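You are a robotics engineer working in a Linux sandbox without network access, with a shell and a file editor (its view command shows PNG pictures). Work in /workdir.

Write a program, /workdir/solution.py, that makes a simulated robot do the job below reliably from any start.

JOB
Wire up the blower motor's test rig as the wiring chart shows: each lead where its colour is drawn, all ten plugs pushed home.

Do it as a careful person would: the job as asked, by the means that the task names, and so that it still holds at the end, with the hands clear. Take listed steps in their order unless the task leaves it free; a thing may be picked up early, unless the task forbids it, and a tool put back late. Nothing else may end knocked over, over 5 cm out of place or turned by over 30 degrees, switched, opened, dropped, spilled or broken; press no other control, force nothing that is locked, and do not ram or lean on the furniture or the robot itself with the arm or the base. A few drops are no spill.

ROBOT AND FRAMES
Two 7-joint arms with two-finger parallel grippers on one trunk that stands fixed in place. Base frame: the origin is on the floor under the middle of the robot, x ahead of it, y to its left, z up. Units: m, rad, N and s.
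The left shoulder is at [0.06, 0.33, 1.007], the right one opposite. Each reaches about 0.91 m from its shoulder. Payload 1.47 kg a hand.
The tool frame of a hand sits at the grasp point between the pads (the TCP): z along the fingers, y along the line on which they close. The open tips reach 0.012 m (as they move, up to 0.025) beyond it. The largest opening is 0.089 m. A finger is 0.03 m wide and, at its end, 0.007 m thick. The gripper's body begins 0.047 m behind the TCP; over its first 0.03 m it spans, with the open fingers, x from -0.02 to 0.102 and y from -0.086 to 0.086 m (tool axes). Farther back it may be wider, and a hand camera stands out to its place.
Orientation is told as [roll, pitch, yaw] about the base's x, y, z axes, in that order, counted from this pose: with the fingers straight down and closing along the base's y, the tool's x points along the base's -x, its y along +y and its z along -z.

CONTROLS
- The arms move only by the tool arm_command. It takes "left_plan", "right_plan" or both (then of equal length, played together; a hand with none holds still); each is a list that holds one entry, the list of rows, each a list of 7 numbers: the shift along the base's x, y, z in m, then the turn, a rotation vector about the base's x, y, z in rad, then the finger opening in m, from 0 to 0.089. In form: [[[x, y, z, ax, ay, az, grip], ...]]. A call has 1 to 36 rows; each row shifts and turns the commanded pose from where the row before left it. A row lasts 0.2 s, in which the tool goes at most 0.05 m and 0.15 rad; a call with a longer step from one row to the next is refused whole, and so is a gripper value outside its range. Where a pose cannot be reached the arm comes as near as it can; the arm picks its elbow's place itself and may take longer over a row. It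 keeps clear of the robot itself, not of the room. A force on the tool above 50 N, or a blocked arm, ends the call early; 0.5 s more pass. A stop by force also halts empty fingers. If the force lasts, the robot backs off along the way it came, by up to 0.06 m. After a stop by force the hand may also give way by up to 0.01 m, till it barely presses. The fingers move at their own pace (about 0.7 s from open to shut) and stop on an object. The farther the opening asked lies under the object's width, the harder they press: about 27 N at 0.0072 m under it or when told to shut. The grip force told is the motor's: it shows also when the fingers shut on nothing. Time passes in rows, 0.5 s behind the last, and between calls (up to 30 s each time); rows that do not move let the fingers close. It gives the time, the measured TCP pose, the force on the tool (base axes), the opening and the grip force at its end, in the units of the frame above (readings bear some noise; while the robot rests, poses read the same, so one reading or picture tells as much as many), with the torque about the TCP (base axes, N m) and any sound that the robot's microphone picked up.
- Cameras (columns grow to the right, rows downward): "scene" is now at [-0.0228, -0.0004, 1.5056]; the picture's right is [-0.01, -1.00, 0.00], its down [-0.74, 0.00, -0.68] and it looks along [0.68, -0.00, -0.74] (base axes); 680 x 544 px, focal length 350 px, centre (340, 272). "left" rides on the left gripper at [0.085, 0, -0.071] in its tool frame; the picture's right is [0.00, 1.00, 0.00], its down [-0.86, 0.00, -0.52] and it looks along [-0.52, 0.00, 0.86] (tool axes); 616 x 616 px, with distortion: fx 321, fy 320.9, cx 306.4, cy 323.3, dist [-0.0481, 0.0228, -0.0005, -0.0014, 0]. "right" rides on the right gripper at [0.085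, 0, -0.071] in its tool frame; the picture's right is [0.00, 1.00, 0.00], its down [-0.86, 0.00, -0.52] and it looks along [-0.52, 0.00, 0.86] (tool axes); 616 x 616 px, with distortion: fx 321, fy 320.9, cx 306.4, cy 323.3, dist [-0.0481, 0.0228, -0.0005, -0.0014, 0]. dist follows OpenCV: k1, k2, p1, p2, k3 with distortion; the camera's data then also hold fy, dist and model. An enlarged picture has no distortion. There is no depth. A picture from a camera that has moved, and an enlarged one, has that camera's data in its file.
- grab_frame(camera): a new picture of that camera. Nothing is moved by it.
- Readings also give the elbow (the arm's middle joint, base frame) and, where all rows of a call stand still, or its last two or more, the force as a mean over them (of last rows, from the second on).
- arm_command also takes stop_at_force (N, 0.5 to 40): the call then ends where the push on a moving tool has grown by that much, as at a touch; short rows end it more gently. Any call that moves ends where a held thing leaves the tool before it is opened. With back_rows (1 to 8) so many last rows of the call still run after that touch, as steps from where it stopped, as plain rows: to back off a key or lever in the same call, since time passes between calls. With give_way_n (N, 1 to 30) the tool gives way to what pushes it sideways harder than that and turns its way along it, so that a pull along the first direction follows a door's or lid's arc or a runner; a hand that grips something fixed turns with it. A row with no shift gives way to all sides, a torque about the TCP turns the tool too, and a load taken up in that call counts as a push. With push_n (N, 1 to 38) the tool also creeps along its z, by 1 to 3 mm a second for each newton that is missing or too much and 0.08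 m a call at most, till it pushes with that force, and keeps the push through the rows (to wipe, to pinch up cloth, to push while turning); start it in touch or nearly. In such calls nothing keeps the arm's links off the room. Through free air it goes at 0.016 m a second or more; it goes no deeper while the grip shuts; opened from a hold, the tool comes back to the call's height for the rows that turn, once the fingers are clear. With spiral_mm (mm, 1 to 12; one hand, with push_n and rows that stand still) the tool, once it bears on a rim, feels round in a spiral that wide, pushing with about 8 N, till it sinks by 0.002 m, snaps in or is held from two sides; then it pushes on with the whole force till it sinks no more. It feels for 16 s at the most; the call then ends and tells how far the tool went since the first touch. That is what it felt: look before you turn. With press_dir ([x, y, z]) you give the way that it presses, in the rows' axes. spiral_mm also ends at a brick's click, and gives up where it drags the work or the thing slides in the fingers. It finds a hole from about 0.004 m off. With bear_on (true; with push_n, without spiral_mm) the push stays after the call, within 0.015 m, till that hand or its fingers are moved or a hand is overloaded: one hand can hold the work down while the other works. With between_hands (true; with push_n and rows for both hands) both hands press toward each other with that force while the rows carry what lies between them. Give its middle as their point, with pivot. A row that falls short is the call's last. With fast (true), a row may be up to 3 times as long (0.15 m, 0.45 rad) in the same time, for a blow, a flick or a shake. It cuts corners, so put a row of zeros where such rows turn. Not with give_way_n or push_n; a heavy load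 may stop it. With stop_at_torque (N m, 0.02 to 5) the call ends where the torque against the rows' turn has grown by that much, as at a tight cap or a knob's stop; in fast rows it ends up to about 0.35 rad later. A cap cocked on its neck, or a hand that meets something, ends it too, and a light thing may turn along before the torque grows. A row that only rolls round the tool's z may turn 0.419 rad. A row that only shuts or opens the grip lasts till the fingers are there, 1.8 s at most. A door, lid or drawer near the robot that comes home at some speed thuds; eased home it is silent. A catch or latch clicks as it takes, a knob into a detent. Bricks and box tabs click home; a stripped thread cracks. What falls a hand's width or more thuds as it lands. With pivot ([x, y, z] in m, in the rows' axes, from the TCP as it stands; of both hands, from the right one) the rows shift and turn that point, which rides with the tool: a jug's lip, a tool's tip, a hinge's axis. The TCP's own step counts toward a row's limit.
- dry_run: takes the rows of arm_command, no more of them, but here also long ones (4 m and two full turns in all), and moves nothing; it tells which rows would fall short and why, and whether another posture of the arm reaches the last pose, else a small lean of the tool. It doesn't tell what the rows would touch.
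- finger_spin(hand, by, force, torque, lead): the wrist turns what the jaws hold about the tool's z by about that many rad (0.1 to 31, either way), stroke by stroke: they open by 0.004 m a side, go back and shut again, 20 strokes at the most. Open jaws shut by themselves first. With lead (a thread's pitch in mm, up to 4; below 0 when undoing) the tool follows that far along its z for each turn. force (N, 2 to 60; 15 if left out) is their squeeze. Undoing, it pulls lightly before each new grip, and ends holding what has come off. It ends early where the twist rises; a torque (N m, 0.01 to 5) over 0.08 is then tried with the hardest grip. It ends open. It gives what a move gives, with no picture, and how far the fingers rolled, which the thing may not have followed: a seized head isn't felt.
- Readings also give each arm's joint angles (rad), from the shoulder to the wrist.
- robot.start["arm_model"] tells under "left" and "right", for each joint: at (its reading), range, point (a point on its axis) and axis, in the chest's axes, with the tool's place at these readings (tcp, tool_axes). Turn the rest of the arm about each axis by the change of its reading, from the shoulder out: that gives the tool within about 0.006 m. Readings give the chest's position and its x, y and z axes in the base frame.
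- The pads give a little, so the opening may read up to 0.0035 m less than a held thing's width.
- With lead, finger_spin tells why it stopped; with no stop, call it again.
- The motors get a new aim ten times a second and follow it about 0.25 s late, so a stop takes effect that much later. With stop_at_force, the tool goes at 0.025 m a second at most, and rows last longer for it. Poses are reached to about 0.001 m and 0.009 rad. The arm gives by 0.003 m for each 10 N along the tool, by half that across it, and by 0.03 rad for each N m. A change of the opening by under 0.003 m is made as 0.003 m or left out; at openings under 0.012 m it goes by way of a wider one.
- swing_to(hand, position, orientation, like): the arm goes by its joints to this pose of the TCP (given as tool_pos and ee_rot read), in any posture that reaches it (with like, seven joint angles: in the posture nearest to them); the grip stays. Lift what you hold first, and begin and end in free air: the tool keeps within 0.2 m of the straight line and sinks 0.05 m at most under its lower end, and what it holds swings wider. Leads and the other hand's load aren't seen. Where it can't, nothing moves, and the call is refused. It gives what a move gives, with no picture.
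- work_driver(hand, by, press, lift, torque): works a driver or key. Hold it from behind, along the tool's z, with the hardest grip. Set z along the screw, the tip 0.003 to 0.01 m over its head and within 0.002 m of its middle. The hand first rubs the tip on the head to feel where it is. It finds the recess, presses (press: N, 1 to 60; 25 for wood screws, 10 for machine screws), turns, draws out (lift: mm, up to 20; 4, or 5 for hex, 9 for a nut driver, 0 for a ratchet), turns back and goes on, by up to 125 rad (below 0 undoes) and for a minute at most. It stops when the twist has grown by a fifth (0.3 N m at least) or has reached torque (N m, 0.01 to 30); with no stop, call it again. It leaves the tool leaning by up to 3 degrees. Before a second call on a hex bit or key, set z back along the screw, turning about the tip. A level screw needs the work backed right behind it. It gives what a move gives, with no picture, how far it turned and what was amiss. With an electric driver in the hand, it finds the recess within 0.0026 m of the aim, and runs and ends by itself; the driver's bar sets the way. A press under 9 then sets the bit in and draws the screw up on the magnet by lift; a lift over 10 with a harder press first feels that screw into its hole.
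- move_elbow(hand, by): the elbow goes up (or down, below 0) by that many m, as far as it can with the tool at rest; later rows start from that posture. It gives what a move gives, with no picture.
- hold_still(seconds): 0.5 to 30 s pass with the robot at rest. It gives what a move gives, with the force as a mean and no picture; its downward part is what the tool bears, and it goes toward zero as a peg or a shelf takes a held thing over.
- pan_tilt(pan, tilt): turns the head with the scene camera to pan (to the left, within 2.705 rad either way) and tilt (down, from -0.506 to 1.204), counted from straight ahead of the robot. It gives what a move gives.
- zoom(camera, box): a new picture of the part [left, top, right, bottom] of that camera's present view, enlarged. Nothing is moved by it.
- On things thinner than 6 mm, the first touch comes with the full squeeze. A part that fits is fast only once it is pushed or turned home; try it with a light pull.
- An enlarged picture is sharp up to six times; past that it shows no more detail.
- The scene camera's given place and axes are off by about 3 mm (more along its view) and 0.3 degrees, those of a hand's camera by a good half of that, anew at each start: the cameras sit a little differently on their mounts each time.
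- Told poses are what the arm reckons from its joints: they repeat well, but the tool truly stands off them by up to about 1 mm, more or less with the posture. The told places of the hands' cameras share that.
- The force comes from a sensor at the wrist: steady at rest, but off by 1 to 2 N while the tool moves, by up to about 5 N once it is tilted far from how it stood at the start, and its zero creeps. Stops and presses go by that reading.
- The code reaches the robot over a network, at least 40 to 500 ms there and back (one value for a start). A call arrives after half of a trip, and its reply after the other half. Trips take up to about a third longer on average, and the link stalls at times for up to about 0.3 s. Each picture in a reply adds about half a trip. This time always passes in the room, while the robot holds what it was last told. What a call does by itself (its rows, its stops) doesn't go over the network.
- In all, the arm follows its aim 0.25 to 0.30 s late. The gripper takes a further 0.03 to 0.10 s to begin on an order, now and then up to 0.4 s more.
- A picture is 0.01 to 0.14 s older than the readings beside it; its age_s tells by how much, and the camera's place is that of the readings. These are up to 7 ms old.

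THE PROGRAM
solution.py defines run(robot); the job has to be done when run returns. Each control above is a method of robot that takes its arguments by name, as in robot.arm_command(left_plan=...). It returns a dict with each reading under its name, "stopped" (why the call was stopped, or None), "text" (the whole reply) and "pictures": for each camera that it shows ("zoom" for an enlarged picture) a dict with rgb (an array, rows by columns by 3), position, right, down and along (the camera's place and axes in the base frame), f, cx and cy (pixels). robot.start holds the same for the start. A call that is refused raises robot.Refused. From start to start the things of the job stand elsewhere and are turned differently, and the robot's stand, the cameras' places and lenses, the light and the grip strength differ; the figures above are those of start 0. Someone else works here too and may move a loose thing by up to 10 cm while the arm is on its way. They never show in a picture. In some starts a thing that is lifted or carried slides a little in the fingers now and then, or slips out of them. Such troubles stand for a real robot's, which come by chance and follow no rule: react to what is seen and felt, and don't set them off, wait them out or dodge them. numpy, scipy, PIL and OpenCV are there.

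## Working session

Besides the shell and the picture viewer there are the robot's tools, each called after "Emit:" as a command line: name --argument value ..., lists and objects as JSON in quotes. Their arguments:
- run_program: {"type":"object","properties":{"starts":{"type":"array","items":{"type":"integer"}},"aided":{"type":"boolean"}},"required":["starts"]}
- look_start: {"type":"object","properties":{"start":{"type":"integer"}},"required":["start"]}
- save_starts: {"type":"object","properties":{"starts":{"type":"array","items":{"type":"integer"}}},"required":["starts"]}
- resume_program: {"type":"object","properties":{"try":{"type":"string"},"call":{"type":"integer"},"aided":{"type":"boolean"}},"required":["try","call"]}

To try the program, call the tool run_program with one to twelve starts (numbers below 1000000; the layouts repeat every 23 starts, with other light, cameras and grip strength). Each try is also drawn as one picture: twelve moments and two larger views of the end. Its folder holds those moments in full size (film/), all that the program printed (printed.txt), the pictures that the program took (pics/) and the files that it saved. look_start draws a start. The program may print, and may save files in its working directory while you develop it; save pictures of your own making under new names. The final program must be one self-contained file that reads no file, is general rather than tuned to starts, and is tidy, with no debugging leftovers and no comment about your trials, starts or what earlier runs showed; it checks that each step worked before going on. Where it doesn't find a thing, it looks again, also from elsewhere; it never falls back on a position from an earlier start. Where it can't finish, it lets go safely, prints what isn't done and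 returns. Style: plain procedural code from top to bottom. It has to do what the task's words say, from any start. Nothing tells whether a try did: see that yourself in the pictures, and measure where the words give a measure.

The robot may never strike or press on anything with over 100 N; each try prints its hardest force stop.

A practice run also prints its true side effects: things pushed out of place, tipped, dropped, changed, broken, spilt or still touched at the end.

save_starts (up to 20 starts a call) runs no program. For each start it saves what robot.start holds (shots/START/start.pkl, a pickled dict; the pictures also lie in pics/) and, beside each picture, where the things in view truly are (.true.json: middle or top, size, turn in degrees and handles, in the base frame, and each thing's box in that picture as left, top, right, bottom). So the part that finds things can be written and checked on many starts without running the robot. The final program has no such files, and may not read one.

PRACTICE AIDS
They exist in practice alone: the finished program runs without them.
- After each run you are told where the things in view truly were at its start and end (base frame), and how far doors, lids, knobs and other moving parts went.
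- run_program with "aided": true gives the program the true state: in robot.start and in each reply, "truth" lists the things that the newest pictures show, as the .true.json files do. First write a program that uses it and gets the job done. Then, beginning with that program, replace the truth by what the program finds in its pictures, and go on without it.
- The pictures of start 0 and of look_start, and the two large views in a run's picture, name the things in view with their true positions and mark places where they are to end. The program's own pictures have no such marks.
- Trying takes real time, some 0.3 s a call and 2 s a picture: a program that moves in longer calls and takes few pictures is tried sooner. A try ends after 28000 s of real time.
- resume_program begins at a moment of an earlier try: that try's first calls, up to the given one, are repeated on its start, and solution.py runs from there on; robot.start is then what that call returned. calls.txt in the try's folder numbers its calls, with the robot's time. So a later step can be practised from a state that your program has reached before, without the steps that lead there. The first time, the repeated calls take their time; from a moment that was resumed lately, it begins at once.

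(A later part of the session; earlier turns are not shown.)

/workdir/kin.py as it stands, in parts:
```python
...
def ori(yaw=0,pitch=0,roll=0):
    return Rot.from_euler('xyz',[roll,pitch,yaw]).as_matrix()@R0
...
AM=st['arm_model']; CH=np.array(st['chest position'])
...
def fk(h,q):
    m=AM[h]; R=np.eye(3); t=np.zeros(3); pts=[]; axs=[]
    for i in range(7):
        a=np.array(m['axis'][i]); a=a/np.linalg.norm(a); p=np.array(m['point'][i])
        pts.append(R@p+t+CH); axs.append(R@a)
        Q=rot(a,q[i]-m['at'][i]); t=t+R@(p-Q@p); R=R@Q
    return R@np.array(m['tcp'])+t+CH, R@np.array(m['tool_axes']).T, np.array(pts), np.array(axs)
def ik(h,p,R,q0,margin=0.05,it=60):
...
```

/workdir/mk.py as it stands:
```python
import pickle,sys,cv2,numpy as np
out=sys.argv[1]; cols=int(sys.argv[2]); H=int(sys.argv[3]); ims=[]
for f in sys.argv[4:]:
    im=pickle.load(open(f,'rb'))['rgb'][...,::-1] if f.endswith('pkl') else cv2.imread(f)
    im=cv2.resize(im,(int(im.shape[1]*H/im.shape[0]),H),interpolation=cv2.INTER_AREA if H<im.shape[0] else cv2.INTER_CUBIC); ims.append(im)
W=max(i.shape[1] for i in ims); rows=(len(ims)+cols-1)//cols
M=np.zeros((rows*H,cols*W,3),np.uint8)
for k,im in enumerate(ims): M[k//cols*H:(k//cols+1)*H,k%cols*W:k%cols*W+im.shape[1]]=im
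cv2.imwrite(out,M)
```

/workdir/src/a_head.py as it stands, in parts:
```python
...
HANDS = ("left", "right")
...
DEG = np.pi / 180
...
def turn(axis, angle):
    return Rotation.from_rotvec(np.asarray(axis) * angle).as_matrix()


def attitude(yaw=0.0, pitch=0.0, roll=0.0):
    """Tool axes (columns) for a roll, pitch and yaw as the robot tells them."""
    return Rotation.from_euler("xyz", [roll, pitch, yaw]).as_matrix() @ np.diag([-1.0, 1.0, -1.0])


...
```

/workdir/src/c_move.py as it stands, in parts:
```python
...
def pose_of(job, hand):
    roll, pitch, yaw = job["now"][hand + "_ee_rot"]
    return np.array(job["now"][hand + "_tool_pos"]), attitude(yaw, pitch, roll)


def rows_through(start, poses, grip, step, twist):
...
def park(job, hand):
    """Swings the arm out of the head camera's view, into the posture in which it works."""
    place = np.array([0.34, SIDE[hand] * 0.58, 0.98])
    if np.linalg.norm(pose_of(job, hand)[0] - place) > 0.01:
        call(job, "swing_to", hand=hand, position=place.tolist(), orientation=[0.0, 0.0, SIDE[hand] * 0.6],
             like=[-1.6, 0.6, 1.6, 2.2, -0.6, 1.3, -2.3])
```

```bash
cd /workdir && cat runs/008_start0/solution.py | tail -n +50; cat runs/008_start0/printed.txt | cut -c1-260 | head -80
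```

```text
        S['heard']=None
        upd(robot.arm_command(left_plan=[[[*map(float,d),*map(float,w),0.]]+[[0]*7]*2]))
def run(robot):
    upd(robot.start); h='left'
    upd(robot.hold_still(seconds=0.5))
    sock=np.array([0.6905,0.2529,0.7648]); p,R=pose(h)
    pin=np.array([-0.0127,0,0.0248])+0.0235*np.array([-np.cos(0.24),0,np.sin(0.175)])
    for k,(off,dp) in enumerate([((0,0,0),0),((0,0.001,0.001),6),((0,0,-0.001),-6),((0,0,0),10)]):
        print('-----',off,dp)
        R=ori(0,-np.radians(12+dp-2)); p0=sock-[0.004,0,0]+off-R@pin
        move(robot,h,p0,R,0.0,step=0.005); move(robot,h,p0,R,0.0); print(tp('yellow',h))
        upd(robot.hold_still(seconds=0.6)); F0=np.array(S[h+'_contact_force']); T0=np.array(S[h+'_ft_torque'])
        print(drive(robot,h,sock,1,F0,T0,pin))
        if not drive(robot,h,sock,-1,F0,T0,pin): break
----- (0, 0, 0) 0
c=[0.663, 0.253, 0.764] yaw=-90.0 tilt=90 intool=[-0.0131  0.0001  0.0248]
   0 d=-4.7 F=[0. 0. 0.] M=[0. 0. 0.] [0.0, -0.18, 0.002] [0.663, 0.253, 0.764] 90 None
   1 d=-1.7 F=[0.2 0.1 0.2] M=[ 0.    0.05 -0.  ] [0.0, -0.18, 0.002] [0.666, 0.253, 0.764] 90 None
   2 d=0.3 F=[-0.3  0.1  0.3] M=[ 0.   -0.02 -0.  ] [0.002, -0.171, 0.001] [0.668, 0.253, 0.764] 90 None
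   3 d=0.6 F=[-7.2  1.3  3.4] M=[ 0.    0.   -0.01] [0.004, -0.166, 0.002] [0.668, 0.253, 0.765] 89 None
   4 d=4.0 F=[-3.3  0.5  1.5] M=[ 0.   -0.01  0.  ] [0.002, -0.167, 0.002] [0.672, 0.253, 0.765] 89 None
   5 d=6.9 F=[-2.8 -0.1  0. ] M=[ 0.   -0.01  0.  ] [0.002, -0.166, 0.002] [0.674, 0.253, 0.765] 89 None
   6 d=9.2 F=[-2.9  0.1  1. ] M=[ 0.    0.02 -0.01] [0.002, -0.17, 0.002] [0.677, 0.253, 0.765] 89 None
   7 d=10.2 F=[-7.5  0.8  1.6] M=[ 0.   -0.04  0.  ] [0.002, -0.164, 0.002] [0.678, 0.253, 0.765] 89 None
   8 d=11.0 F=[-10.9   1.7   2.7] M=[ 0.   -0.01 -0.01] [0.003, -0.161, 0.002] [0.678, 0.253, 0.765] 89 None
   9 d=11.6 F=[-15.8   2.5   4.5] M=[ 0.   -0.02 -0.02] [0.005, -0.157, 0.002] [0.679, 0.253, 0.765] 89 None
   10 d=11.7 F=[-13.9   1.1   2.3] M=[ 0.   -0.02 -0.01] [0.003, -0.155, 0.0] [0.679, 0.253, 0.765] 89 None
   11 d=11.8 F=[-19.6   1.8   3.4] M=[ 0.   -0.06 -0.03] [0.005, -0.148, -0.001] [0.679, 0.253, 0.765] 88 None
   12 d=16.2 F=[-14.1   0.9   0.5] M=[ 0.   -0.02 -0.01] [0.005, -0.155, -0.004] [0.683, 0.253, 0.765] 89 snap
True
   0 d=16.2 F=[-14.1   0.9   0.5] M=[ 0.   -0.02 -0.01] [0.005, -0.155, -0.004] [0.683, 0.253, 0.765] 89 None
   1 d=16.2 F=[-8.8  0.  -2.1] M=[ 0.   -0.03 -0.  ] [0.005, -0.159, -0.004] [0.683, 0.253, 0.765] 90 None
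   2 d=16.2 F=[-2.1 -1.4 -6. ] M=[ 0.    0.02 -0.01] [0.003, -0.164, -0.003] [0.683, 0.253, 0.765] 90 None
   3 d=16.1 F=[-4.3 -0.9 -2.9] M=[ 0.    0.01 -0.  ] [0.003, -0.166, -0.003] [0.683, 0.253, 0.765] 90 None
   4 d=16.2 F=[ 3.4 -2.8 -6.3] M=[ 0.    0.05 -0.03] [0.0, -0.173, 0.0] [0.683, 0.253, 0.765] 90 None
   5 d=16.1 F=[ 2.2 -2.4 -4.6] M=[ 0.    0.05 -0.02] [0.0, -0.175, 0.002] [0.683, 0.253, 0.765] 90 None
   6 d=16.0 F=[ 3.8 -1.4 -3.3] M=[ 0.    0.06 -0.02] [0.0, -0.176, 0.0] [0.683, 0.253, 0.765] 91 None
   7 d=15.8 F=[ 7.2 -1.8 -3.4] M=[ 0.    0.01 -0.02] [-0.002, -0.176, 0.0] [0.683, 0.253, 0.765] 90 None
   8 d=13.9 F=[ 7.9 -2.2 -3. ] M=[ 0.    0.03 -0.02] [-0.004, -0.174, 0.002] [0.681, 0.253, 0.765] 90 None
   9 d=9.0 F=[2.8 0.8 1.7] M=[ 0.    0.03 -0.03] [0.0, -0.175, 0.003] [0.676, 0.253, 0.765] 90 None
   10 d=6.5 F=[2.8 0.9 1.9] M=[0.   0.04 0.01] [0.0, -0.176, 0.003] [0.674, 0.253, 0.765] 90 None
   11 d=2.1 F=[0.5 0.5 2.5] M=[0.   0.05 0.  ] [0.0, -0.171, 0.002] [0.67, 0.253, 0.765] 90 pop
   12 d=-0.6 F=[ 0.2  0.  -0.1] M=[0.   0.03 0.  ] [0.0, -0.167, 0.0] [0.667, 0.253, 0.764] 90 None
   13 d=-3.1 F=[0.1 0.  0.1] M=[ 0.    0.03 -0.01] [0.0, -0.167, 0.0] [0.664, 0.253, 0.764] 90 None
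   14 d=-5.5 F=[0.2 0.1 0.1] M=[ 0.    0.04 -0.01] [0.0, -0.167, 0.0] [0.662, 0.253, 0.764] 90 None
----- (0, 0.001, 0.001) 6
c=[0.664, 0.254, 0.763] yaw=-90.0 tilt=96 intool=[-0.0125  0.0003  0.0251]
   0 d=-3.6 F=[0. 0. 0.] M=[0. 0. 0.] [-0.003, -0.275, 0.004] [0.664, 0.254, 0.763] 96 None
   1 d=-1.3 F=[0.  0.1 0. ] M=[0.   0.   0.01] [-0.003, -0.275, 0.004] [0.666, 0.254, 0.763] 96 None
   2 d=0.6 F=[-1.5 -1.  -0.8] M=[0.   0.01 0.01] [-0.005, -0.274, 0.002] [0.668, 0.253, 0.763] 96 None
   3 d=2.5 F=[-2.9 -0.8 -1.6] M=[ 0.   -0.02  0.01] [-0.005, -0.27, 0.002] [0.67, 0.253, 0.763] 96 None
   4 d=3.3 F=[-8.4  0.7  2.2] M=[0.   0.02 0.01] [-0.003, -0.27, 0.004] [0.671, 0.253, 0.763] 96 None
   5 d=4.1 F=[-11.2   0.5   2.1] M=[0.   0.02 0.  ] [-0.004, -0.267, 0.002] [0.672, 0.253, 0.763] 96 None
   6 d=4.5 F=[-17.1   1.2   4.1] M=[0.   0.01 0.  ] [-0.003, -0.262, 0.002] [0.672, 0.253, 0.763] 96 None
   7 d=4.8 F=[-16.8   0.9   2.4] M=[ 0.   -0.01 -0.01] [-0.003, -0.26, 0.002] [0.672, 0.253, 0.763] 95 None
   8 d=5.1 F=[-21.7   1.3   4.1] M=[0.   0.02 0.01] [-0.002, -0.257, 0.0] [0.672, 0.253, 0.763] 95 None
   9 d=5.2 F=[-22.7   1.4   3.4] M=[0.   0.06 0.  ] [-0.002, -0.253, 0.0] [0.673, 0.253, 0.763] 95 None
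   10 d=5.6 F=[-25.7   1.9   3.3] M=[ 0.    0.09 -0.01] [0.0, -0.246, 0.0] [0.673, 0.253, 0.763] 95 None
   11 d=6.9 F=[-28.6   1.4   4.2] M=[0.   0.12 0.02] [0.002, -0.232, -0.004] [0.674, 0.253, 0.764] 94 None
   12 d=7.7 F=[-27.2   1.1   2.2] M=[0.   0.11 0.03] [-0.002, -0.224, -0.004] [0.674, 0.253, 0.764] 94 None
   13 d=9.2 F=[-28.    1.2   1.9] M=[ 0.    0.12 -0.03] [0.002, -0.211, 0.0] [0.676, 0.253, 0.764] 93 None
   14 d=17.9 F=[-12.9  -1.8  -4.2] M=[0.   0.1  0.03] [-0.005, -0.211, -0.003] [0.683, 0.253, 0.765] 92 snap
True
   0 d=17.9 F=[-12.9  -1.8  -4.2] M=[0.   0.1  0.03] [-0.005, -0.211, -0.003] [0.683, 0.253, 0.765] 92 None
   1 d=17.9 F=[-13.1  -1.6  -2.7] M=[0.   0.07 0.  ] [-0.005, -0.204, 0.0] [0.683, 0.253, 0.765] 91 None
   2 d=17.9 F=[-6.8 -2.6 -4.2] M=[0.   0.14 0.  ] [-0.007, -0.21, 0.0] [0.683, 0.253, 0.765] 91 None
   3 d=17.9 F=[-6.5 -1.6 -3.5] M=[ 0.    0.05 -0.01] [-0.005, -0.199, 0.002] [0.683, 0.253, 0.765] 91 None
   4 d=17.9 F=[-0.3 -2.4 -5.2] M=[0.   0.04 0.02] [-0.007, -0.197, 0.0] [0.683, 0.253, 0.765] 91 None
   5 d=17.9 F=[-1.5 -2.2 -3.5] M=[0.   0.05 0.02] [-0.007, -0.199, 0.0] [0.683, 0.253, 0.765] 91 None
   6 d=17.9 F=[ 0.1 -0.9 -2.8] M=[ 0.    0.08 -0.  ] [-0.005, -0.202, 0.002] [0.683, 0.253, 0.765] 91 None
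   7 d=17.9 F=[ 4.9 -1.7 -4.5] M=[0.   0.03 0.01] [-0.007, -0.202, 0.0] [0.683, 0.253, 0.765] 91 None
   8 d=17.9 F=[ 6.2 -1.7 -4. ] M=[0.   0.05 0.01] [-0.007, -0.206, 0.0] [0.683, 0.253, 0.765] 91 None
   9 d=17.8 F=[ 5.5 -1.3 -1.9] M=[0.   0.04 0.01] [0.0, -0.202, -0.002] [0.683, 0.253, 0.765] 91 None
   10 d=17.6 F=[ 8.2 -0.5 -2. ] M=[ 0.    0.05 -0.01] [0.0, -0.208, 0.002] [0.683, 0.253, 0.765] 91 None
   11 d=14.5 F=[ 8.  -0.5 -1.5] M=[ 0.    0.03 -0.01] [-0.004, -0.202, 0.005] [0.68, 0.253, 0.765] 91 None
   12 d=9.6 F=[2.6 0.8 1.1] M=[0.   0.01 0.  ] [-0.002, -0.201, 0.007] [0.675, 0.253, 0.765] 91 None
   13 d=5.1 F=[-0.7  0.8  2.9] M=[ 0.   -0.01 -0.  ] [-0.001, -0.197, 0.003] [0.671, 0.253, 0.765] 91 pop
   14 d=3.0 F=[1.6 0.1 2.8] M=[ 0.   -0.01  0.01] [-0.001, -0.199, 0.003] [0.669, 0.253, 0.765] 91 None
   15 d=-0.3 F=[0.  0.2 0.1] M=[ 0.    0.   -0.01] [-0.002, -0.192, 0.004] [0.665, 0.253, 0.763] 90 None
   16 d=-2.5 F=[-0.1  0.2  0. ] M=[ 0.   -0.01  0.  ] [-0.002, -0.192, 0.004] [0.663, 0.253, 0.763] 90 None
   17 d=-5.2 F=[-0.1  0.  -0.1] M=[ 0.   -0.04  0.01] [-0.002, -0.192, 0.004] [0.66, 0.253, 0.764] 90 None
----- (0, 0, -0.001) -6
c=[0.662, 0.253, 0.766] yaw=-90.0 tilt=84 intool=[-0.011   0.0003  0.0243]
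   0 d=-3.7 F=[0. 0. 0.] M=[0. 0. 0.] [-0.002, -0.073, 0.0] [0.662, 0.253, 0.766] 84 None
   1 d=-1.6 F=[ 0.   0.  -0.1] M=[ 0.   -0.03 -0.01] [-0.002, -0.073, 0.0] [0.664, 0.253, 0.766] 84 None
   2 d=1.2 F=[ 0.   0.1 -0.1] M=[ 0.   -0.01 -0.01] [-0.002, -0.073, 0.0] [0.667, 0.253, 0.766] 84 None
   3 d=1.4 F=[-5.1  0.8  2. ] M=[ 0.    0.01 -0.02] [0.0, -0.07, -0.002] [0.667, 0.253, 0.766] 83 None
   4 d=1.4 F=[-13.3   1.9   4.8] M=[ 0.    0.03 -0.01] [0.002, -0.063, -0.001] [0.667, 0.253, 0.766] 83 None
   5 d=5.2 F=[-5.   0.5  1.3] M=[ 0.   -0.04  0.  ] [0.0, -0.07, -0.002] [0.671, 0.253, 0.768] 83 None
   6 d=5.6 F=[-9.9  1.7  3.4] M=[ 0.   -0.03 -0.01] [0.002, -0.066, -0.002] [0.671, 0.253, 0.768] 83 None
   7 d=5.8 F=[-14.3   1.3   3.8] M=[ 0.   -0.05 -0.  ] [0.002, -0.06, -0.003] [0.671, 0.253, 0.768] 83 None
   8 d=5.8 F=[-13.3   0.9   1.7] M=[ 0.   -0.06  0.  ] [0.0, -0.058, -0.003] [0.671, 0.253, 0.768] 83 None
   9 d=6.0 F=[-21.    2.2   4.5] M=[ 0.   -0.07 -0.01] [0.005, -0.059, -0.007] [0.671, 0.253, 0.768] 83 None
   10 d=6.1 F=[-19.9   1.8   2.7] M=[ 0.   -0.08 -0.  ] [0.005, -0.059, -0.007] [0.672, 0.253, 0.768] 83 None
```

View /workdir/runs/008_start0/film.png

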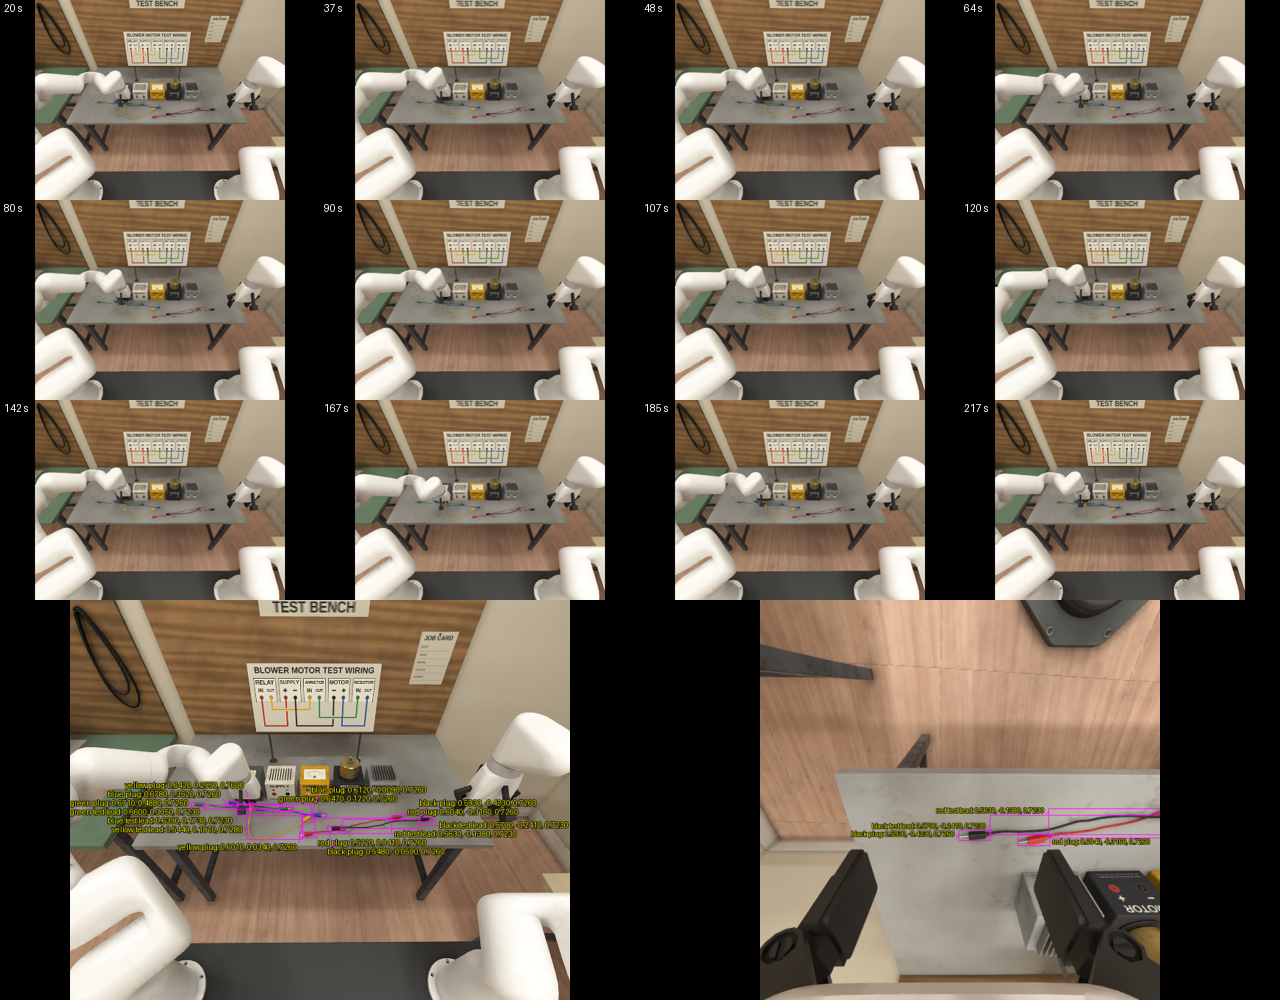

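```bash
cd /workdir && sed -n 36,52p runs/008_start0/solution.py; echo ------; tail -n +42 runs/009_start1/solution.py; cat runs/009_start1/printed.txt | cut -c1-220 | head -30
```

```text
    ax=np.array([1.,0,0]); last=0
    for i in range(30):
        p,R=pose(h); F=np.array(S[h+'_contact_force'])-F0; T=np.array(S[h+'_ft_torque'])-T0
        depth=(p+R@pin-sock)@ax
        r=sock+ax*max(depth,0)/2-p; M=T-np.cross(r,F); M[0]=0
        lat=F-ax*(F@ax); push=-F@ax*sign
        print(f'   {i} d={depth*1000:.1f} F={F.round(1)} M={M.round(2)}',S[h+'_ee_rot'],tplug('yellow',p)['centre'],tplug('yellow',p)['tilt'],S.get('heard'))
        if sign>0 and S.get('heard'): S['heard']=None; return True
        if sign<0 and depth<-0.004: return True
        if push>32: return False
        adv=0.0025 if np.linalg.norm(lat)<4 else 0.0005
        d=ax*adv*sign+np.clip(lat*[0,0.00015,0.00022],-0.0015,0.0015)
        w=np.clip(0.12*np.sign(M)*np.maximum(abs(M)-0.03,0),-0.02,0.02)
        d=d-np.cross(w,r)
        S['heard']=None
        upd(robot.arm_command(left_plan=[[[*map(float,d),*map(float,w),0.]]+[[0]*7]*2]))
def run(robot):
------
def keept(name,pic):
    pic=dict(pic); pic['truth']=S.get('truth'); pic['state']={k:v for k,v in S.items() if k.endswith(('pos','rot','gap'))}
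    pickle.dump(pic,open(name+'.pkl','wb'))
def run(robot):
    upd(robot.start)
    for h,s in (('left',1),('right',-1)):
        r=upd(robot.swing_to(hand=h,position=[0.38,s*0.55,0.98],orientation=[0,0,s*0.6],like=[-1.6,0.6,1.6,2.2,-0.6,1.3,-2.3])); show('swing',h,r)
    upd(robot.pan_tilt(pan=0,tilt=0.76))
    sc=upd(robot.grab_frame(camera='scene'))['pictures']['scene']; keept('scene',sc)
    keept('chart',upd(robot.zoom(camera='scene',box=zbox(sc,[[0.9,0.4,1.2],[0.9,-0.4,1.2],[0.9,0,0.8]])))['pictures']['zoom'])
    keept('rig',upd(robot.zoom(camera='scene',box=zbox(sc,[[0.66,0.45,0.72],[0.66,-0.45,0.72],[0.8,0,0.82]])))['pictures']['zoom'])
    for i,(a,b) in enumerate([(-0.68,0.03),(-0.03,0.72)]):
        keept(f'tile{i}',upd(robot.zoom(camera='scene',box=zbox(sc,[[0.47,a,0.72],[0.47,b,0.72],[0.75,a,0.72],[0.75,b,0.72]])))['pictures']['zoom'])
    truth=S['truth']
    for h,s in (('left',1),('right',-1)):
        for i,(y,z) in enumerate([(0.24,0.84),(0.06,0.84)]):
            r=move(robot,h,[0.58,s*y,z],ori(0,-0.21),0.089,step=0.049); show('look',h,r)
            keept(f'sock_{h}{i}',upd(robot.grab_frame(camera=h))['pictures'][h])
        upd(robot.hold_still(seconds=0.5))
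        col='black' if s<0 else ['yellow','green','blue'][int(time.time())%3]
        t=tplug(col,np.array([0.6,s*0.7,0.72]))
        th=np.radians(12); yaw=np.radians(90+t['yaw']); yaw=(yaw+np.pi)%(2*np.pi)-np.pi; a=np.array([np.cos(yaw),np.sin(yaw),0])
        c=np.array(t['centre']); front=c+a*0.0065
        R=ori(yaw,-th)
        tip=front-a*(0.005+0.015*np.cos(th)); tip[2]=0.721+0.015*np.sin(th)
        p=tip-0.025*R[:,2]
        r=move(robot,h,p+[0,0,0.11]+a*0.07,ori(yaw,0),0.05,step=0.049); keept(f'top_{h}',upd(robot.grab_frame(camera=h))['pictures'][h])
        r=move(robot,h,p+[0,0,0.04],R,0.026); keept(f'hover_{h}',upd(robot.grab_frame(camera=h))['pictures'][h])
        r=move(robot,h,p,R,0.026,step=0.01); show('at',h,r)
        r=move(robot,h,p,R,0.0); print('shut',S[h+'_finger_gap'],S[h+'_finger_force'],tp(col,h))
        r=move(robot,h,p+[0,0,0.04],R,0.0); print('lift',tp(col,h))
        keept(f'hand_{h}0',upd(robot.zoom(camera=h,box=[240,325,372,457]))['pictures']['zoom'])
        r=move(robot,h,[0.58,s*0.3,0.79],ori(0,-th),0.0); print('carry',tp(col,h))
        keept(f'hand_{h}1',upd(robot.zoom(camera=h,box=[240,325,372,457]))['pictures']['zoom'])
        r=move(robot,h,p+[0,0,0.04],R,0.0); print('back',tp(col,h))
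        r=move(robot,h,p+[0,0,0.003],R,0.0); print('down',tp(col,h))
        r=move(robot,h,p+[0,0,0.003],R,0.026)
        r=move(robot,h,[0.45,s*0.5,0.95],R,0.026,step=0.049)
swing 4.0 [0.3802, 0.5502, 0.9801] [0.0, 0.0, 0.597] F [-0.1, 0.2, 0.0] T [-0.03, -0.02, 0.0] g 0.0889 0.0 q [-2.218, 0.998, 2.032, 2.217, -0.853, 1.545, -2.419] None {}
swing 8.8 [0.38, -0.5498, 0.9803] [0.005, -0.002, -0.597] F [0.4, 0.1, 0.0] T [-0.02, 0.06, 0.0] g 0.0889 0.1 q [-2.227, 0.995, 2.033, 2.22, -0.848, 1.536, -2.424] None {}
look 12.8 [0.5802, 0.2398, 0.8398] [0.003, -0.206, 0.002] F [0.7, 0.3, -0.1] T [-0.05, 0.09, -0.01] g 0.0889 0.0 q [-1.035, 0.885, 1.386, 2.091, -1.196, 0.991, -2.19] None {}
look 15.1 [0.5803, 0.061, 0.8403] [-0.009, -0.216, 0.0] F [-0.1, -0.2, 0.0] T [0.01, 0.0, 0.02] g 0.0889 0.0 q [-0.506, 0.935, 1.274, 1.845, -1.203, 1.079, -1.93] None {}
at 22.7 [0.5403, 0.302, 0.7481] [0.0, -0.208, 1.515] F [-0.2, -0.3, 0.3] T [0.02, -0.02, -0.01] g 0.0259 0.1 q [-0.824, 0.764, 1.018, 2.1, -1.119, 0.972, -0.733] None {}
shut 0.0119 27.4 c=[0.541, 0.322, 0.727] yaw=-3.0 tilt=91 intool=[-0.0142 -0.0003  0.0258]
lift c=[0.541, 0.321, 0.767] yaw=-2.0 tilt=91 intool=[-0.0133 -0.0004  0.025 ]
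carry c=[0.6, 0.3, 0.767] yaw=-90.0 tilt=91 intool=[-0.0137  0.0002  0.0256]
back c=[0.541, 0.322, 0.766] yaw=-3.0 tilt=91 intool=[-0.0142 -0.0004  0.026 ]
down c=[0.542, 0.321, 0.729] yaw=-3.0 tilt=91 intool=[-0.0138 -0.0006  0.0257]
look 38.1 [0.5791, -0.2404, 0.8395] [-0.007, -0.206, -0.002] F [0.1, 0.0, -0.1] T [0.0, 0.0, 0.02] g 0.0889 0.1 q [-1.037, 0.874, 1.384, 2.096, -1.194, 0.988, -2.189] None {}
look 39.5 [0.5812, -0.0604, 0.8396] [0.002, -0.213, -0.007] F [0.3, -0.4, -0.1] T [0.06, 0.03, 0.03] g 0.0889 0.0 q [-0.489, 0.922, 1.255, 1.836, -1.189, 1.077, -1.927] None {}
at 46.8 [0.5916, -0.4975, 0.748] [-0.002, -0.206, -1.555] F [0.0, -0.3, 0.2] T [0.04, 0.0, 0.01] g 0.0259 0.0 q [-1.037, 0.874, 0.925, 1.848, -1.133, 0.981, -1.119] None {}
shut 0.0119 28.6 c=[0.592, -0.518, 0.726] yaw=-179.0 tilt=90 intool=[-0.0146 -0.0001  0.0255]
lift c=[0.592, -0.519, 0.767] yaw=-179.0 tilt=90 intool=[-0.0146 -0.0008  0.0259]
carry c=[0.598, -0.301, 0.769] yaw=-90.0 tilt=90 intool=[-0.0136 -0.0005  0.0254]
back c=[0.593, -0.517, 0.766] yaw=-179.0 tilt=90 intool=[-0.0149 -0.0002  0.0256]
down c=[0.591, -0.519, 0.73] yaw=-179.0 tilt=91 intool=[-0.0146 -0.0002  0.0254]
```

```bash
cd /workdir && python3 - <<'E'
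import json,glob,numpy as np
for k in range(23):
    T={}
    for f in glob.glob(f'shots/{k}/**/*.true.json',recursive=True):
        d=json.load(open(f))
        d=d if isinstance(d,list) else d.get('things',d)
        for t in d:
            if t['name'].endswith('plug'): T[(t['name'],tuple(t['centre']))]=t
    s=f'{k:2d} '
    for (n,c),t in sorted(T.items()):
        s+=f"{n[:3]}({c[0]*1000:.0f},{c[1]*1000:.0f},{(t['yaw']+90+180)%360-180:.0f}) "
    print(s)
E
```

```text
 0 bla(548,-59,96) bla(593,-423,-83) blu(612,-9,-97) blu(678,352,73) gre(647,122,-94) gre(671,488,86) red(522,41,103) red(604,-316,-77) yel(555,434,95) yel(589,69,-85) 
 1 bla(586,-150,91) bla(592,-517,-89) blu(574,-56,-91) blu(577,311,89) gre(524,-46,-93) gre(541,321,87) red(639,-143,99) red(694,-506,-82) yel(634,411,94) yel(662,45,-86) 
 2 bla(573,-434,-102) bla(650,-76,78) blu(646,144,-101) blu(718,504,79) gre(517,118,-97) gre(564,482,83) red(550,-285,-107) red(657,66,73) yel(551,25,-105) yel(646,380,75) 
 3 bla(590,-119,120) bla(700,-464,-82) blu(574,414,96) blu(658,63,-85) gre(538,310,106) gre(643,-41,-76) red(577,-472,-100) red(653,-113,86) yel(554,92,-125) yel(636,438,88) 
 4 bla(629,-526,-95) bla(667,-164,72) blu(565,31,-106) blu(666,383,74) gre(607,-148,-95) gre(636,218,86) red(610,-401,-101) red(663,-39,80) yel(659,73,-90) yel(719,435,80) 
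 5 bla(551,-128,93) bla(656,-475,-73) blu(595,127,-92) blu(606,493,88) gre(630,320,90) gre(633,-47,-90) red(576,-477,-94) red(646,-116,80) yel(541,31,-104) yel(625,387,76) 
 6 bla(636,3,99) bla(692,-360,-81) blu(519,133,-133) blu(567,461,115) gre(508,177,-94) gre(549,541,81) red(530,-40,103) red(611,-398,-77) yel(632,100,-100) yel(697,462,80) 
 7 bla(558,-225,-104) bla(649,131,76) blu(634,616,94) blu(658,250,-86) gre(523,153,-92) gre(533,520,88) red(603,-347,-96) red(642,18,84) yel(563,140,-101) yel(595,504,91) 
 8 bla(533,-309,-101) bla(642,42,72) blu(543,489,92) blu(556,122,-88) gre(514,235,-95) gre(548,601,85) red(575,-374,-95) red(602,-9,86) yel(630,252,-100) yel(691,614,80) 
 9 bla(568,-5,101) bla(665,-356,-73) blu(563,153,-93) blu(584,519,87) gre(518,480,90) gre(520,113,-90) red(610,-383,-92) red(659,-20,85) yel(609,405,91) yel(613,38,-89) 
10 bla(631,-479,-91) bla(640,-112,89) blu(548,434,93) blu(566,67,-87) gre(553,154,-105) gre(635,511,77) red(607,-12,93) red(627,-378,-87) yel(608,71,-104) yel(695,427,76) 
11 bla(516,-395,-99) bla(576,-32,81) blu(571,92,-92) blu(573,456,86) gre(616,37,-97) gre(659,401,83) red(602,-271,-98) red(655,92,82) yel(531,33,-101) yel(605,392,76) 
12 bla(584,-522,-90) bla(584,-155,90) blu(559,-51,-92) blu(574,316,88) gre(626,-151,-92) gre(639,215,91) red(510,-107,95) red(542,-472,-85) yel(616,-62,-96) yel(619,299,85) 
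13 bla(559,-467,-103) bla(645,-110,77) blu(570,29,-92) blu(584,396,88) gre(614,-26,-96) gre(651,339,84) red(520,36,105) red(614,-319,-73) yel(647,67,-97) yel(693,431,83) 
14 bla(531,16,92) bla(544,-351,-88) blu(655,442,91) blu(659,75,-89) gre(520,327,105) gre(618,-26,-75) red(610,-95,90) red(613,-462,-90) yel(627,491,90) yel(629,124,-90) 
15 bla(540,-453,-96) bla(576,-88,84) blu(523,35,-97) blu(564,400,84) gre(612,-42,-96) gre(653,322,83) red(603,-472,-99) red(659,-110,81) yel(640,436,94) yel(665,70,-86) 
16 bla(600,-58,108) bla(683,-415,-79) blu(568,37,-91) blu(577,404,89) gre(533,400,91) gre(538,33,-89) red(536,-383,-109) red(657,-37,72) yel(607,118,-106) yel(711,470,74) 
17 bla(563,-460,-94) bla(585,-93,87) blu(648,140,-96) blu(684,505,84) gre(533,127,-96) gre(573,491,84) red(635,-112,93) red(651,-479,-87) yel(604,101,-96) yel(641,467,84) 
18 bla(597,-396,-112) bla(628,-39,100) blu(650,110,-98) blu(704,474,82) gre(522,56,-90) gre(523,423,90) red(614,-115,85) red(624,-471,-105) yel(589,55,-93) yel(607,422,87) 
19 bla(512,79,103) bla(592,-280,-77) blu(656,94,-94) blu(680,460,86) gre(507,556,118) gre(657,227,-80) red(643,6,97) red(688,-358,-83) yel(585,512,89) yel(624,149,-82) 
20 bla(605,-107,98) bla(657,-471,-82) blu(578,428,90) blu(580,61,-90) gre(527,415,91) gre(533,48,-89) red(619,-44,103) red(699,-402,-77) yel(634,82,-101) yel(704,443,79) 
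21 bla(561,-496,-90) bla(563,-129,90) blu(565,383,91) blu(570,16,-86) gre(623,-146,-95) gre(641,221,87) red(612,-380,-97) red(656,-15,84) yel(549,284,97) yel(594,-80,-83) 
22 bla(552,78,104) bla(645,-277,-73) blu(538,534,97) blu(582,170,-83) gre(526,637,109) gre(676,304,-56) red(617,-351,-93) red(654,14,84) yel(596,560,99) yel(657,199,-78) 
```

```bash
cd /workdir && cat > src/x_dry.py <<'E'

import pickle,time
def run(robot):
    job={"robot":robot,"now":dict(robot.start),"sounds":""}
    for h in HANDS: park(job,h)
    out=[]
    def ok(poses):
        r=robot.dry_run(left_plan=[rows_through(pose_of(job,'left'),poses,0.03,4,4)])
        out.append({k:v for k,v in r.items() if k not in('truth',)})
        return not any('short' in k and v for k,v in r.items())
    def grasp(x,y,yaw,lean,tilt=10):
        R=turn(Z,yaw*DEG)@turn(X,lean*DEG)@attitude(0,-tilt*DEG)
        p=np.array([x,y,0.726])-R@[-0.0067,0,0.023]
        return [(p-0.1*R[:,2],R),(p,R)]
    def bis(f,good,bad,n=5):
        if not f(good): return None
        for _ in range(n):
            m=(good+bad)/2
            if f(m): good=m
            else: bad=m
        return round(good,3)
    t=time.time()
    ok(grasp(0.6,0.2,0,0)); ok(grasp(0.6,0.2,-90,0)); ok(grasp(0.6,-0.3,0,0))
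    for o in out: print(o)
    print('t',time.time()-t)
    for lean in (0,8):
        print('yaw limit lean',lean,[(x,y,bis(lambda a:ok(grasp(x,y,a,lean)),-20,-100),bis(lambda a:ok(grasp(x,y,a,-lean)),-20,-100) if lean else '') for x in (0.55,0.61) for y in (0.0,0.1,0.2,0.35)])
    for yaw,lean in ((90,0),(90,-8),(90,8),(45,0),(0,0),(-45,0),(130,0)):
        print('y limit',yaw,lean,[(x,bis(lambda y:ok(grasp(x,y,yaw,lean)),0.2,-0.4,6)) for x in (0.52,0.58,0.62,0.66)])
    def ins(y,roll):
        R=turn(X,roll*DEG)@attitude(0,-10*DEG); p=np.array([0.678,y,0.765])-R@[-0.0067,0,0.023]
        return [(p+[-0.07,0,0.03],R),(p,R)]
    print('insert',[(roll,bis(lambda y:ok(ins(y,roll)),0.2,-0.4,6)) for roll in (0,-10,-20,-30,10)])
    print('t',time.time()-t,len(out),robot.hold_still(seconds=0.5)['clock'])
    pickle.dump(out,open('out.pkl','wb'))
E
cat src/a_head.py src/b_see.py src/c_move.py src/x_dry.py > solution.py; ls runs/008_start0/pics | wc -l; wc -l runs/008_start0/calls.txt
```

```text
2
162 runs/008_start0/calls.txt
```

Emit:
run_program --starts '[0]' --aided true

```text
start 0: the program ran to its end; ended at 78 s after 381 calls; force stops 0; side effects: none; picture: runs/011_start0/film.png
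truly, at the start (base frame, m): green test lead middle [0.66, 0.305, 0.723]; green plug middle [0.671, 0.488, 0.726], turned -4.0 degrees; green plug middle [0.647, 0.122, 0.726], turned 176.0 degrees; red test lead middle [0.563, -0.138, 0.723]; red plug middle [0.522, 0.041, 0.726], turned 13.0 degrees; red plug middle [0.604, -0.316, 0.726], turned -167.0 degrees; blue test lead middle [0.639, 0.173, 0.723]; blue plug middle [0.678, 0.352, 0.726], turned -17.0 degrees; blue plug middle [0.612, -0.009, 0.726], turned 173.0 degrees; black test lead middle [0.57, -0.241, 0.723]; black plug middle [0.548, -0.059, 0.726], turned 6.0 degrees; black plug middle [0.593, -0.423, 0.726], turned -173.0 degrees; yellow test lead middle [0.572, 0.251, 0.723]; yellow plug middle [0.555, 0.434, 0.726], turned 5.0 degrees; yellow plug middle [0.589, 0.069, 0.726], turned -175.0 degrees
truly, at the end (base frame, m): green test lead middle [0.66, 0.305, 0.723]; green plug middle [0.671, 0.488, 0.726], turned -4.0 degrees; green plug middle [0.647, 0.122, 0.726], turned 176.0 degrees; red test lead middle [0.563, -0.138, 0.723]; red plug middle [0.522, 0.041, 0.726], turned 13.0 degrees; red plug middle [0.604, -0.316, 0.726], turned -167.0 degrees; blue test lead middle [0.639, 0.173, 0.723]; blue plug middle [0.678, 0.352, 0.726], turned -17.0 degrees; blue plug middle [0.612, -0.009, 0.726], turned 173.0 degrees; black test lead middle [0.57, -0.241, 0.723]; black plug middle [0.548, -0.059, 0.726], turned 6.0 degrees; black plug middle [0.593, -0.423, 0.726], turned -173.0 degrees; yellow test lead middle [0.572, 0.251, 0.723]; yellow plug middle [0.555, 0.434, 0.726], turned 5.0 degrees; yellow plug middle [0.589, 0.069, 0.726], turned -175.0 degrees
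{'stopped': None, 'text': 'every row is in reach', 'every row is in reach': '', 'pictures': {}}
{'stopped': None, 'text': 'left hand would fall short: row 1, 2 (row 1: joint 2, 7 at its end (1 is at the shoulder); short by 0.172 m and 0.838 rad; another posture of the arm reaches the last pose)', 'left hand would fall short': 'row 1, 2 (row 1: joint 2, 7 at its end (1 is at the shoulder); short by 0.172 m and 0.838 rad; another posture of the arm reaches the last pose)', 'pictures': {}}
{'stopped': None, 'text': 'left hand would fall short: row 1, 2 (row 1: the arm is stretched; short by 0.076 m and 0.052 rad; no clear posture reaches the last pose from here)', 'left hand would fall short': 'row 1, 2 (row 1: the arm is stretched; short by 0.076 m and 0.052 rad; no clear posture reaches the last pose from here)', 'pictures': {}}
t 1.8408830165863037
yaw limit lean 0 [(0.55, 0.0, -67.5, ''), (0.55, 0.1, -62.5, ''), (0.55, 0.2, -52.5, ''), (0.55, 0.35, -37.5, ''), (0.61, 0.0, -60.0, ''), (0.61, 0.1, -57.5, ''), (0.61, 0.2, -50.0, ''), (0.61, 0.35, -35.0, '')]
yaw limit lean 8 [(0.55, 0.0, -72.5, -65.0), (0.55, 0.1, -67.5, -57.5), (0.55, 0.2, -57.5, -50.0), (0.55, 0.35, -42.5, -32.5), (0.61, 0.0, -67.5, -57.5), (0.61, 0.1, -62.5, -52.5), (0.61, 0.2, -55.0, -45.0), (0.61, 0.35, -40.0, -30.0)]
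y limit 90 0 [(0.52, -0.147), (0.58, -0.091), (0.62, -0.053), (0.66, 0.003)]
y limit 90 -8 [(0.52, -0.194), (0.58, -0.147), (0.62, -0.109), (0.66, -0.062)]
y limit 90 8 [(0.52, -0.1), (0.58, -0.034), (0.62, 0.031), (0.66, 0.097)]
y limit 45 0 [(0.52, -0.212), (0.58, -0.166), (0.62, -0.128), (0.66, -0.081)]
y limit 0 0 [(0.52, -0.269), (0.58, -0.222), (0.62, -0.184), (0.66, -0.147)]
y limit -45 0 [(0.52, -0.297), (0.58, -0.25), (0.62, -0.203), (0.66, -0.166)]
y limit 130 0 [(0.52, -0.128), (0.58, -0.053), (0.62, 0.003), (0.66, 0.069)]
insert [(0, -0.128), (-10, -0.166), (-20, -0.203), (-30, -0.241), (10, -0.081)]
t 141.02317237854004 378 77.8
```

```bash
cd /workdir && python3 - <<'E'
from kin import *
np.set_printoptions(precision=3,suppress=True,linewidth=200)
m=AM['left']
for i in range(7): print(i+1,m['at'][i],m['range'][i],m['point'][i],m['axis'][i])
print(m['tcp'])
rng=np.random.default_rng(0)
for yaw in (-90,-70):
  for (x,y) in ((0.6,0.2),(0.6,0.0)):
    R=ori(np.radians(yaw),-0.17); p=np.array([x,y,0.748]); sols=[]
    for k in range(60):
        rg=np.array(m['range']); q,e=ik('left',p,R,rng.uniform(rg[:,0],rg[:,1]))
        if e<1e-3:
            q2=q.copy(); ok=True
            for a in np.linspace(yaw,0,8):
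                q2,e=ik('left',p,ori(np.radians(a),-0.17),q2); ok&=e<1e-3
            sols.append((ok,q,q2,fk('left',q)[2][3]))
    print(yaw,x,y,len(sols),sum(s[0] for s in sols))
    for s in [s for s in sols if s[0]][:4]: print('   ',s[1],s[2],s[3])
E
```

```text
1 0.67125 [-3.05433, 3.05433] [0.06, 0.33, 0.0] [0.0, 0.0, -1.0]
2 -0.30665 [-2.02458, 2.05949] [0.06, 0.33, 0.0] [0.622, 0.783, 0.0]
3 -0.26564 [-3.05433, 3.05433] [-0.0092, 0.385, 0.2793] [0.2363, -0.1877, -0.9534]
4 2.21587 [-0.05236, 3.15905] [0.0371, 0.3658, 0.2946] [0.4043, 0.9112, -0.0792]
5 -0.085 [-3.05433, 3.05433] [0.3542, 0.2213, 0.2506] [-0.8481, 0.4059, 0.3405]
6 1.22382 [-1.65806, 3.10669] [0.3542, 0.2213, 0.2506] [0.4319, 0.9019, 0.0006]
7 -2.69426 [-3.05433, 3.05433] [0.4227, 0.1885, 0.1536] [0.0001, -0.0007, 1.0]
[0.4227, 0.1886, 0.0038]
-90 0.6 0.2 28 22
    [-0.818  1.198  1.226  1.832 -1.147  1.033  2.399] [ 0.778  0.628 -0.525  2.025  0.568  0.454  3.004] [0.287 0.5   1.097]
    [ 0.137  1.111  0.031  0.966 -2.979 -1.045 -1.501] [ 0.49   0.969 -0.454  1.283 -2.685 -0.819 -0.044] [0.343 0.29  1.09 ]
    [-2.691 -1.203  2.4    1.037 -2.202 -1.195 -1.88 ] [-2.369 -1.187  2.081  1.365 -2.012 -1.039 -0.425] [0.334 0.237 1.076]
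    [ 0.491  1.236 -0.847  1.05  -2.098 -1.235 -1.92 ] [ 0.799  1.232 -1.133  1.374 -1.934 -1.083 -0.455] [0.332 0.229 1.07 ]
-90 0.6 0.0 24 0
-70 0.6 0.2 30 24
    [ 2.79  -1.767 -1.303  1.224  1.357 -1.592 -0.395] [ 2.788 -1.733 -1.404  1.377  1.235 -1.608  0.985] [0.35  0.383 0.963]
    [ 1.012  0.859 -0.928  1.892  1.122  0.898  1.396] [ 1.234  0.997 -1.087  1.954  1.22   0.818  2.647] [0.224 0.147 1.175]
    [ 0.16   1.027 -0.01   1.107 -2.946 -0.933 -1.177] [ 0.474  0.964 -0.423  1.28  -2.72  -0.814 -0.021] [0.334 0.286 1.114]
    [-1.911 -1.975  1.334  1.897  2.075  1.939  1.42 ] [-1.756 -1.934  1.419  1.956  1.943  1.689  2.655] [0.199 0.089 0.903]
-70 0.6 0.0 12 0
```

```bash
cd /workdir && python3 - <<'E'
exec(open('src/a_head.py').read())
data={(90,0):[(0.52,-0.147),(0.58,-0.091),(0.62,-0.053),(0.66,0.003)],(90,-8):[(0.52,-0.194),(0.58,-0.147),(0.62,-0.109),(0.66,-0.062)],(90,8):[(0.52,-0.1),(0.66,0.097)],(45,0):[(0.52,-0.212),(0.66,-0.081)],(0,0):[(0.52,-0.269),(0.66,-0.147)],(-45,0):[(0.52,-0.297),(0.66,-0.166)],(130,0):[(0.52,-0.128),(0.66,0.069)]}
P=[]
for (yaw,lean),L in data.items():
    for x,y in L:
        R=turn(Z,yaw*DEG)@turn(X,lean*DEG)@attitude(0,-10*DEG); P.append((np.array([x,y,0.726])-R@[-0.0067,0,0.023],R))
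for roll,y in [(0, -0.128), (-10, -0.166), (-20, -0.203), (-30, -0.241), (10, -0.081)]:
    R=turn(X,roll*DEG)@attitude(0,-10*DEG); P.append((np.array([0.678,y,0.765])-R@[-0.0067,0,0.023],R))
for L in (0.2,0.22,0.24,0.26,0.28):
    d=[np.linalg.norm(p-L*R[:,2]-[0.06,0.33,1.007]) for p,R in P]; print(L,np.min(d).round(3),np.max(d).round(3))
E
python3 mk.py v/a.png 3 500 runs/009_start1/sock_left1.pkl runs/009_start1/hover_left.pkl runs/009_start1/hand_left1.pkl
```

```text
0.2 0.686 0.738
0.22 0.689 0.731
0.24 0.692 0.728
0.26 0.696 0.727
0.28 0.701 0.727
```

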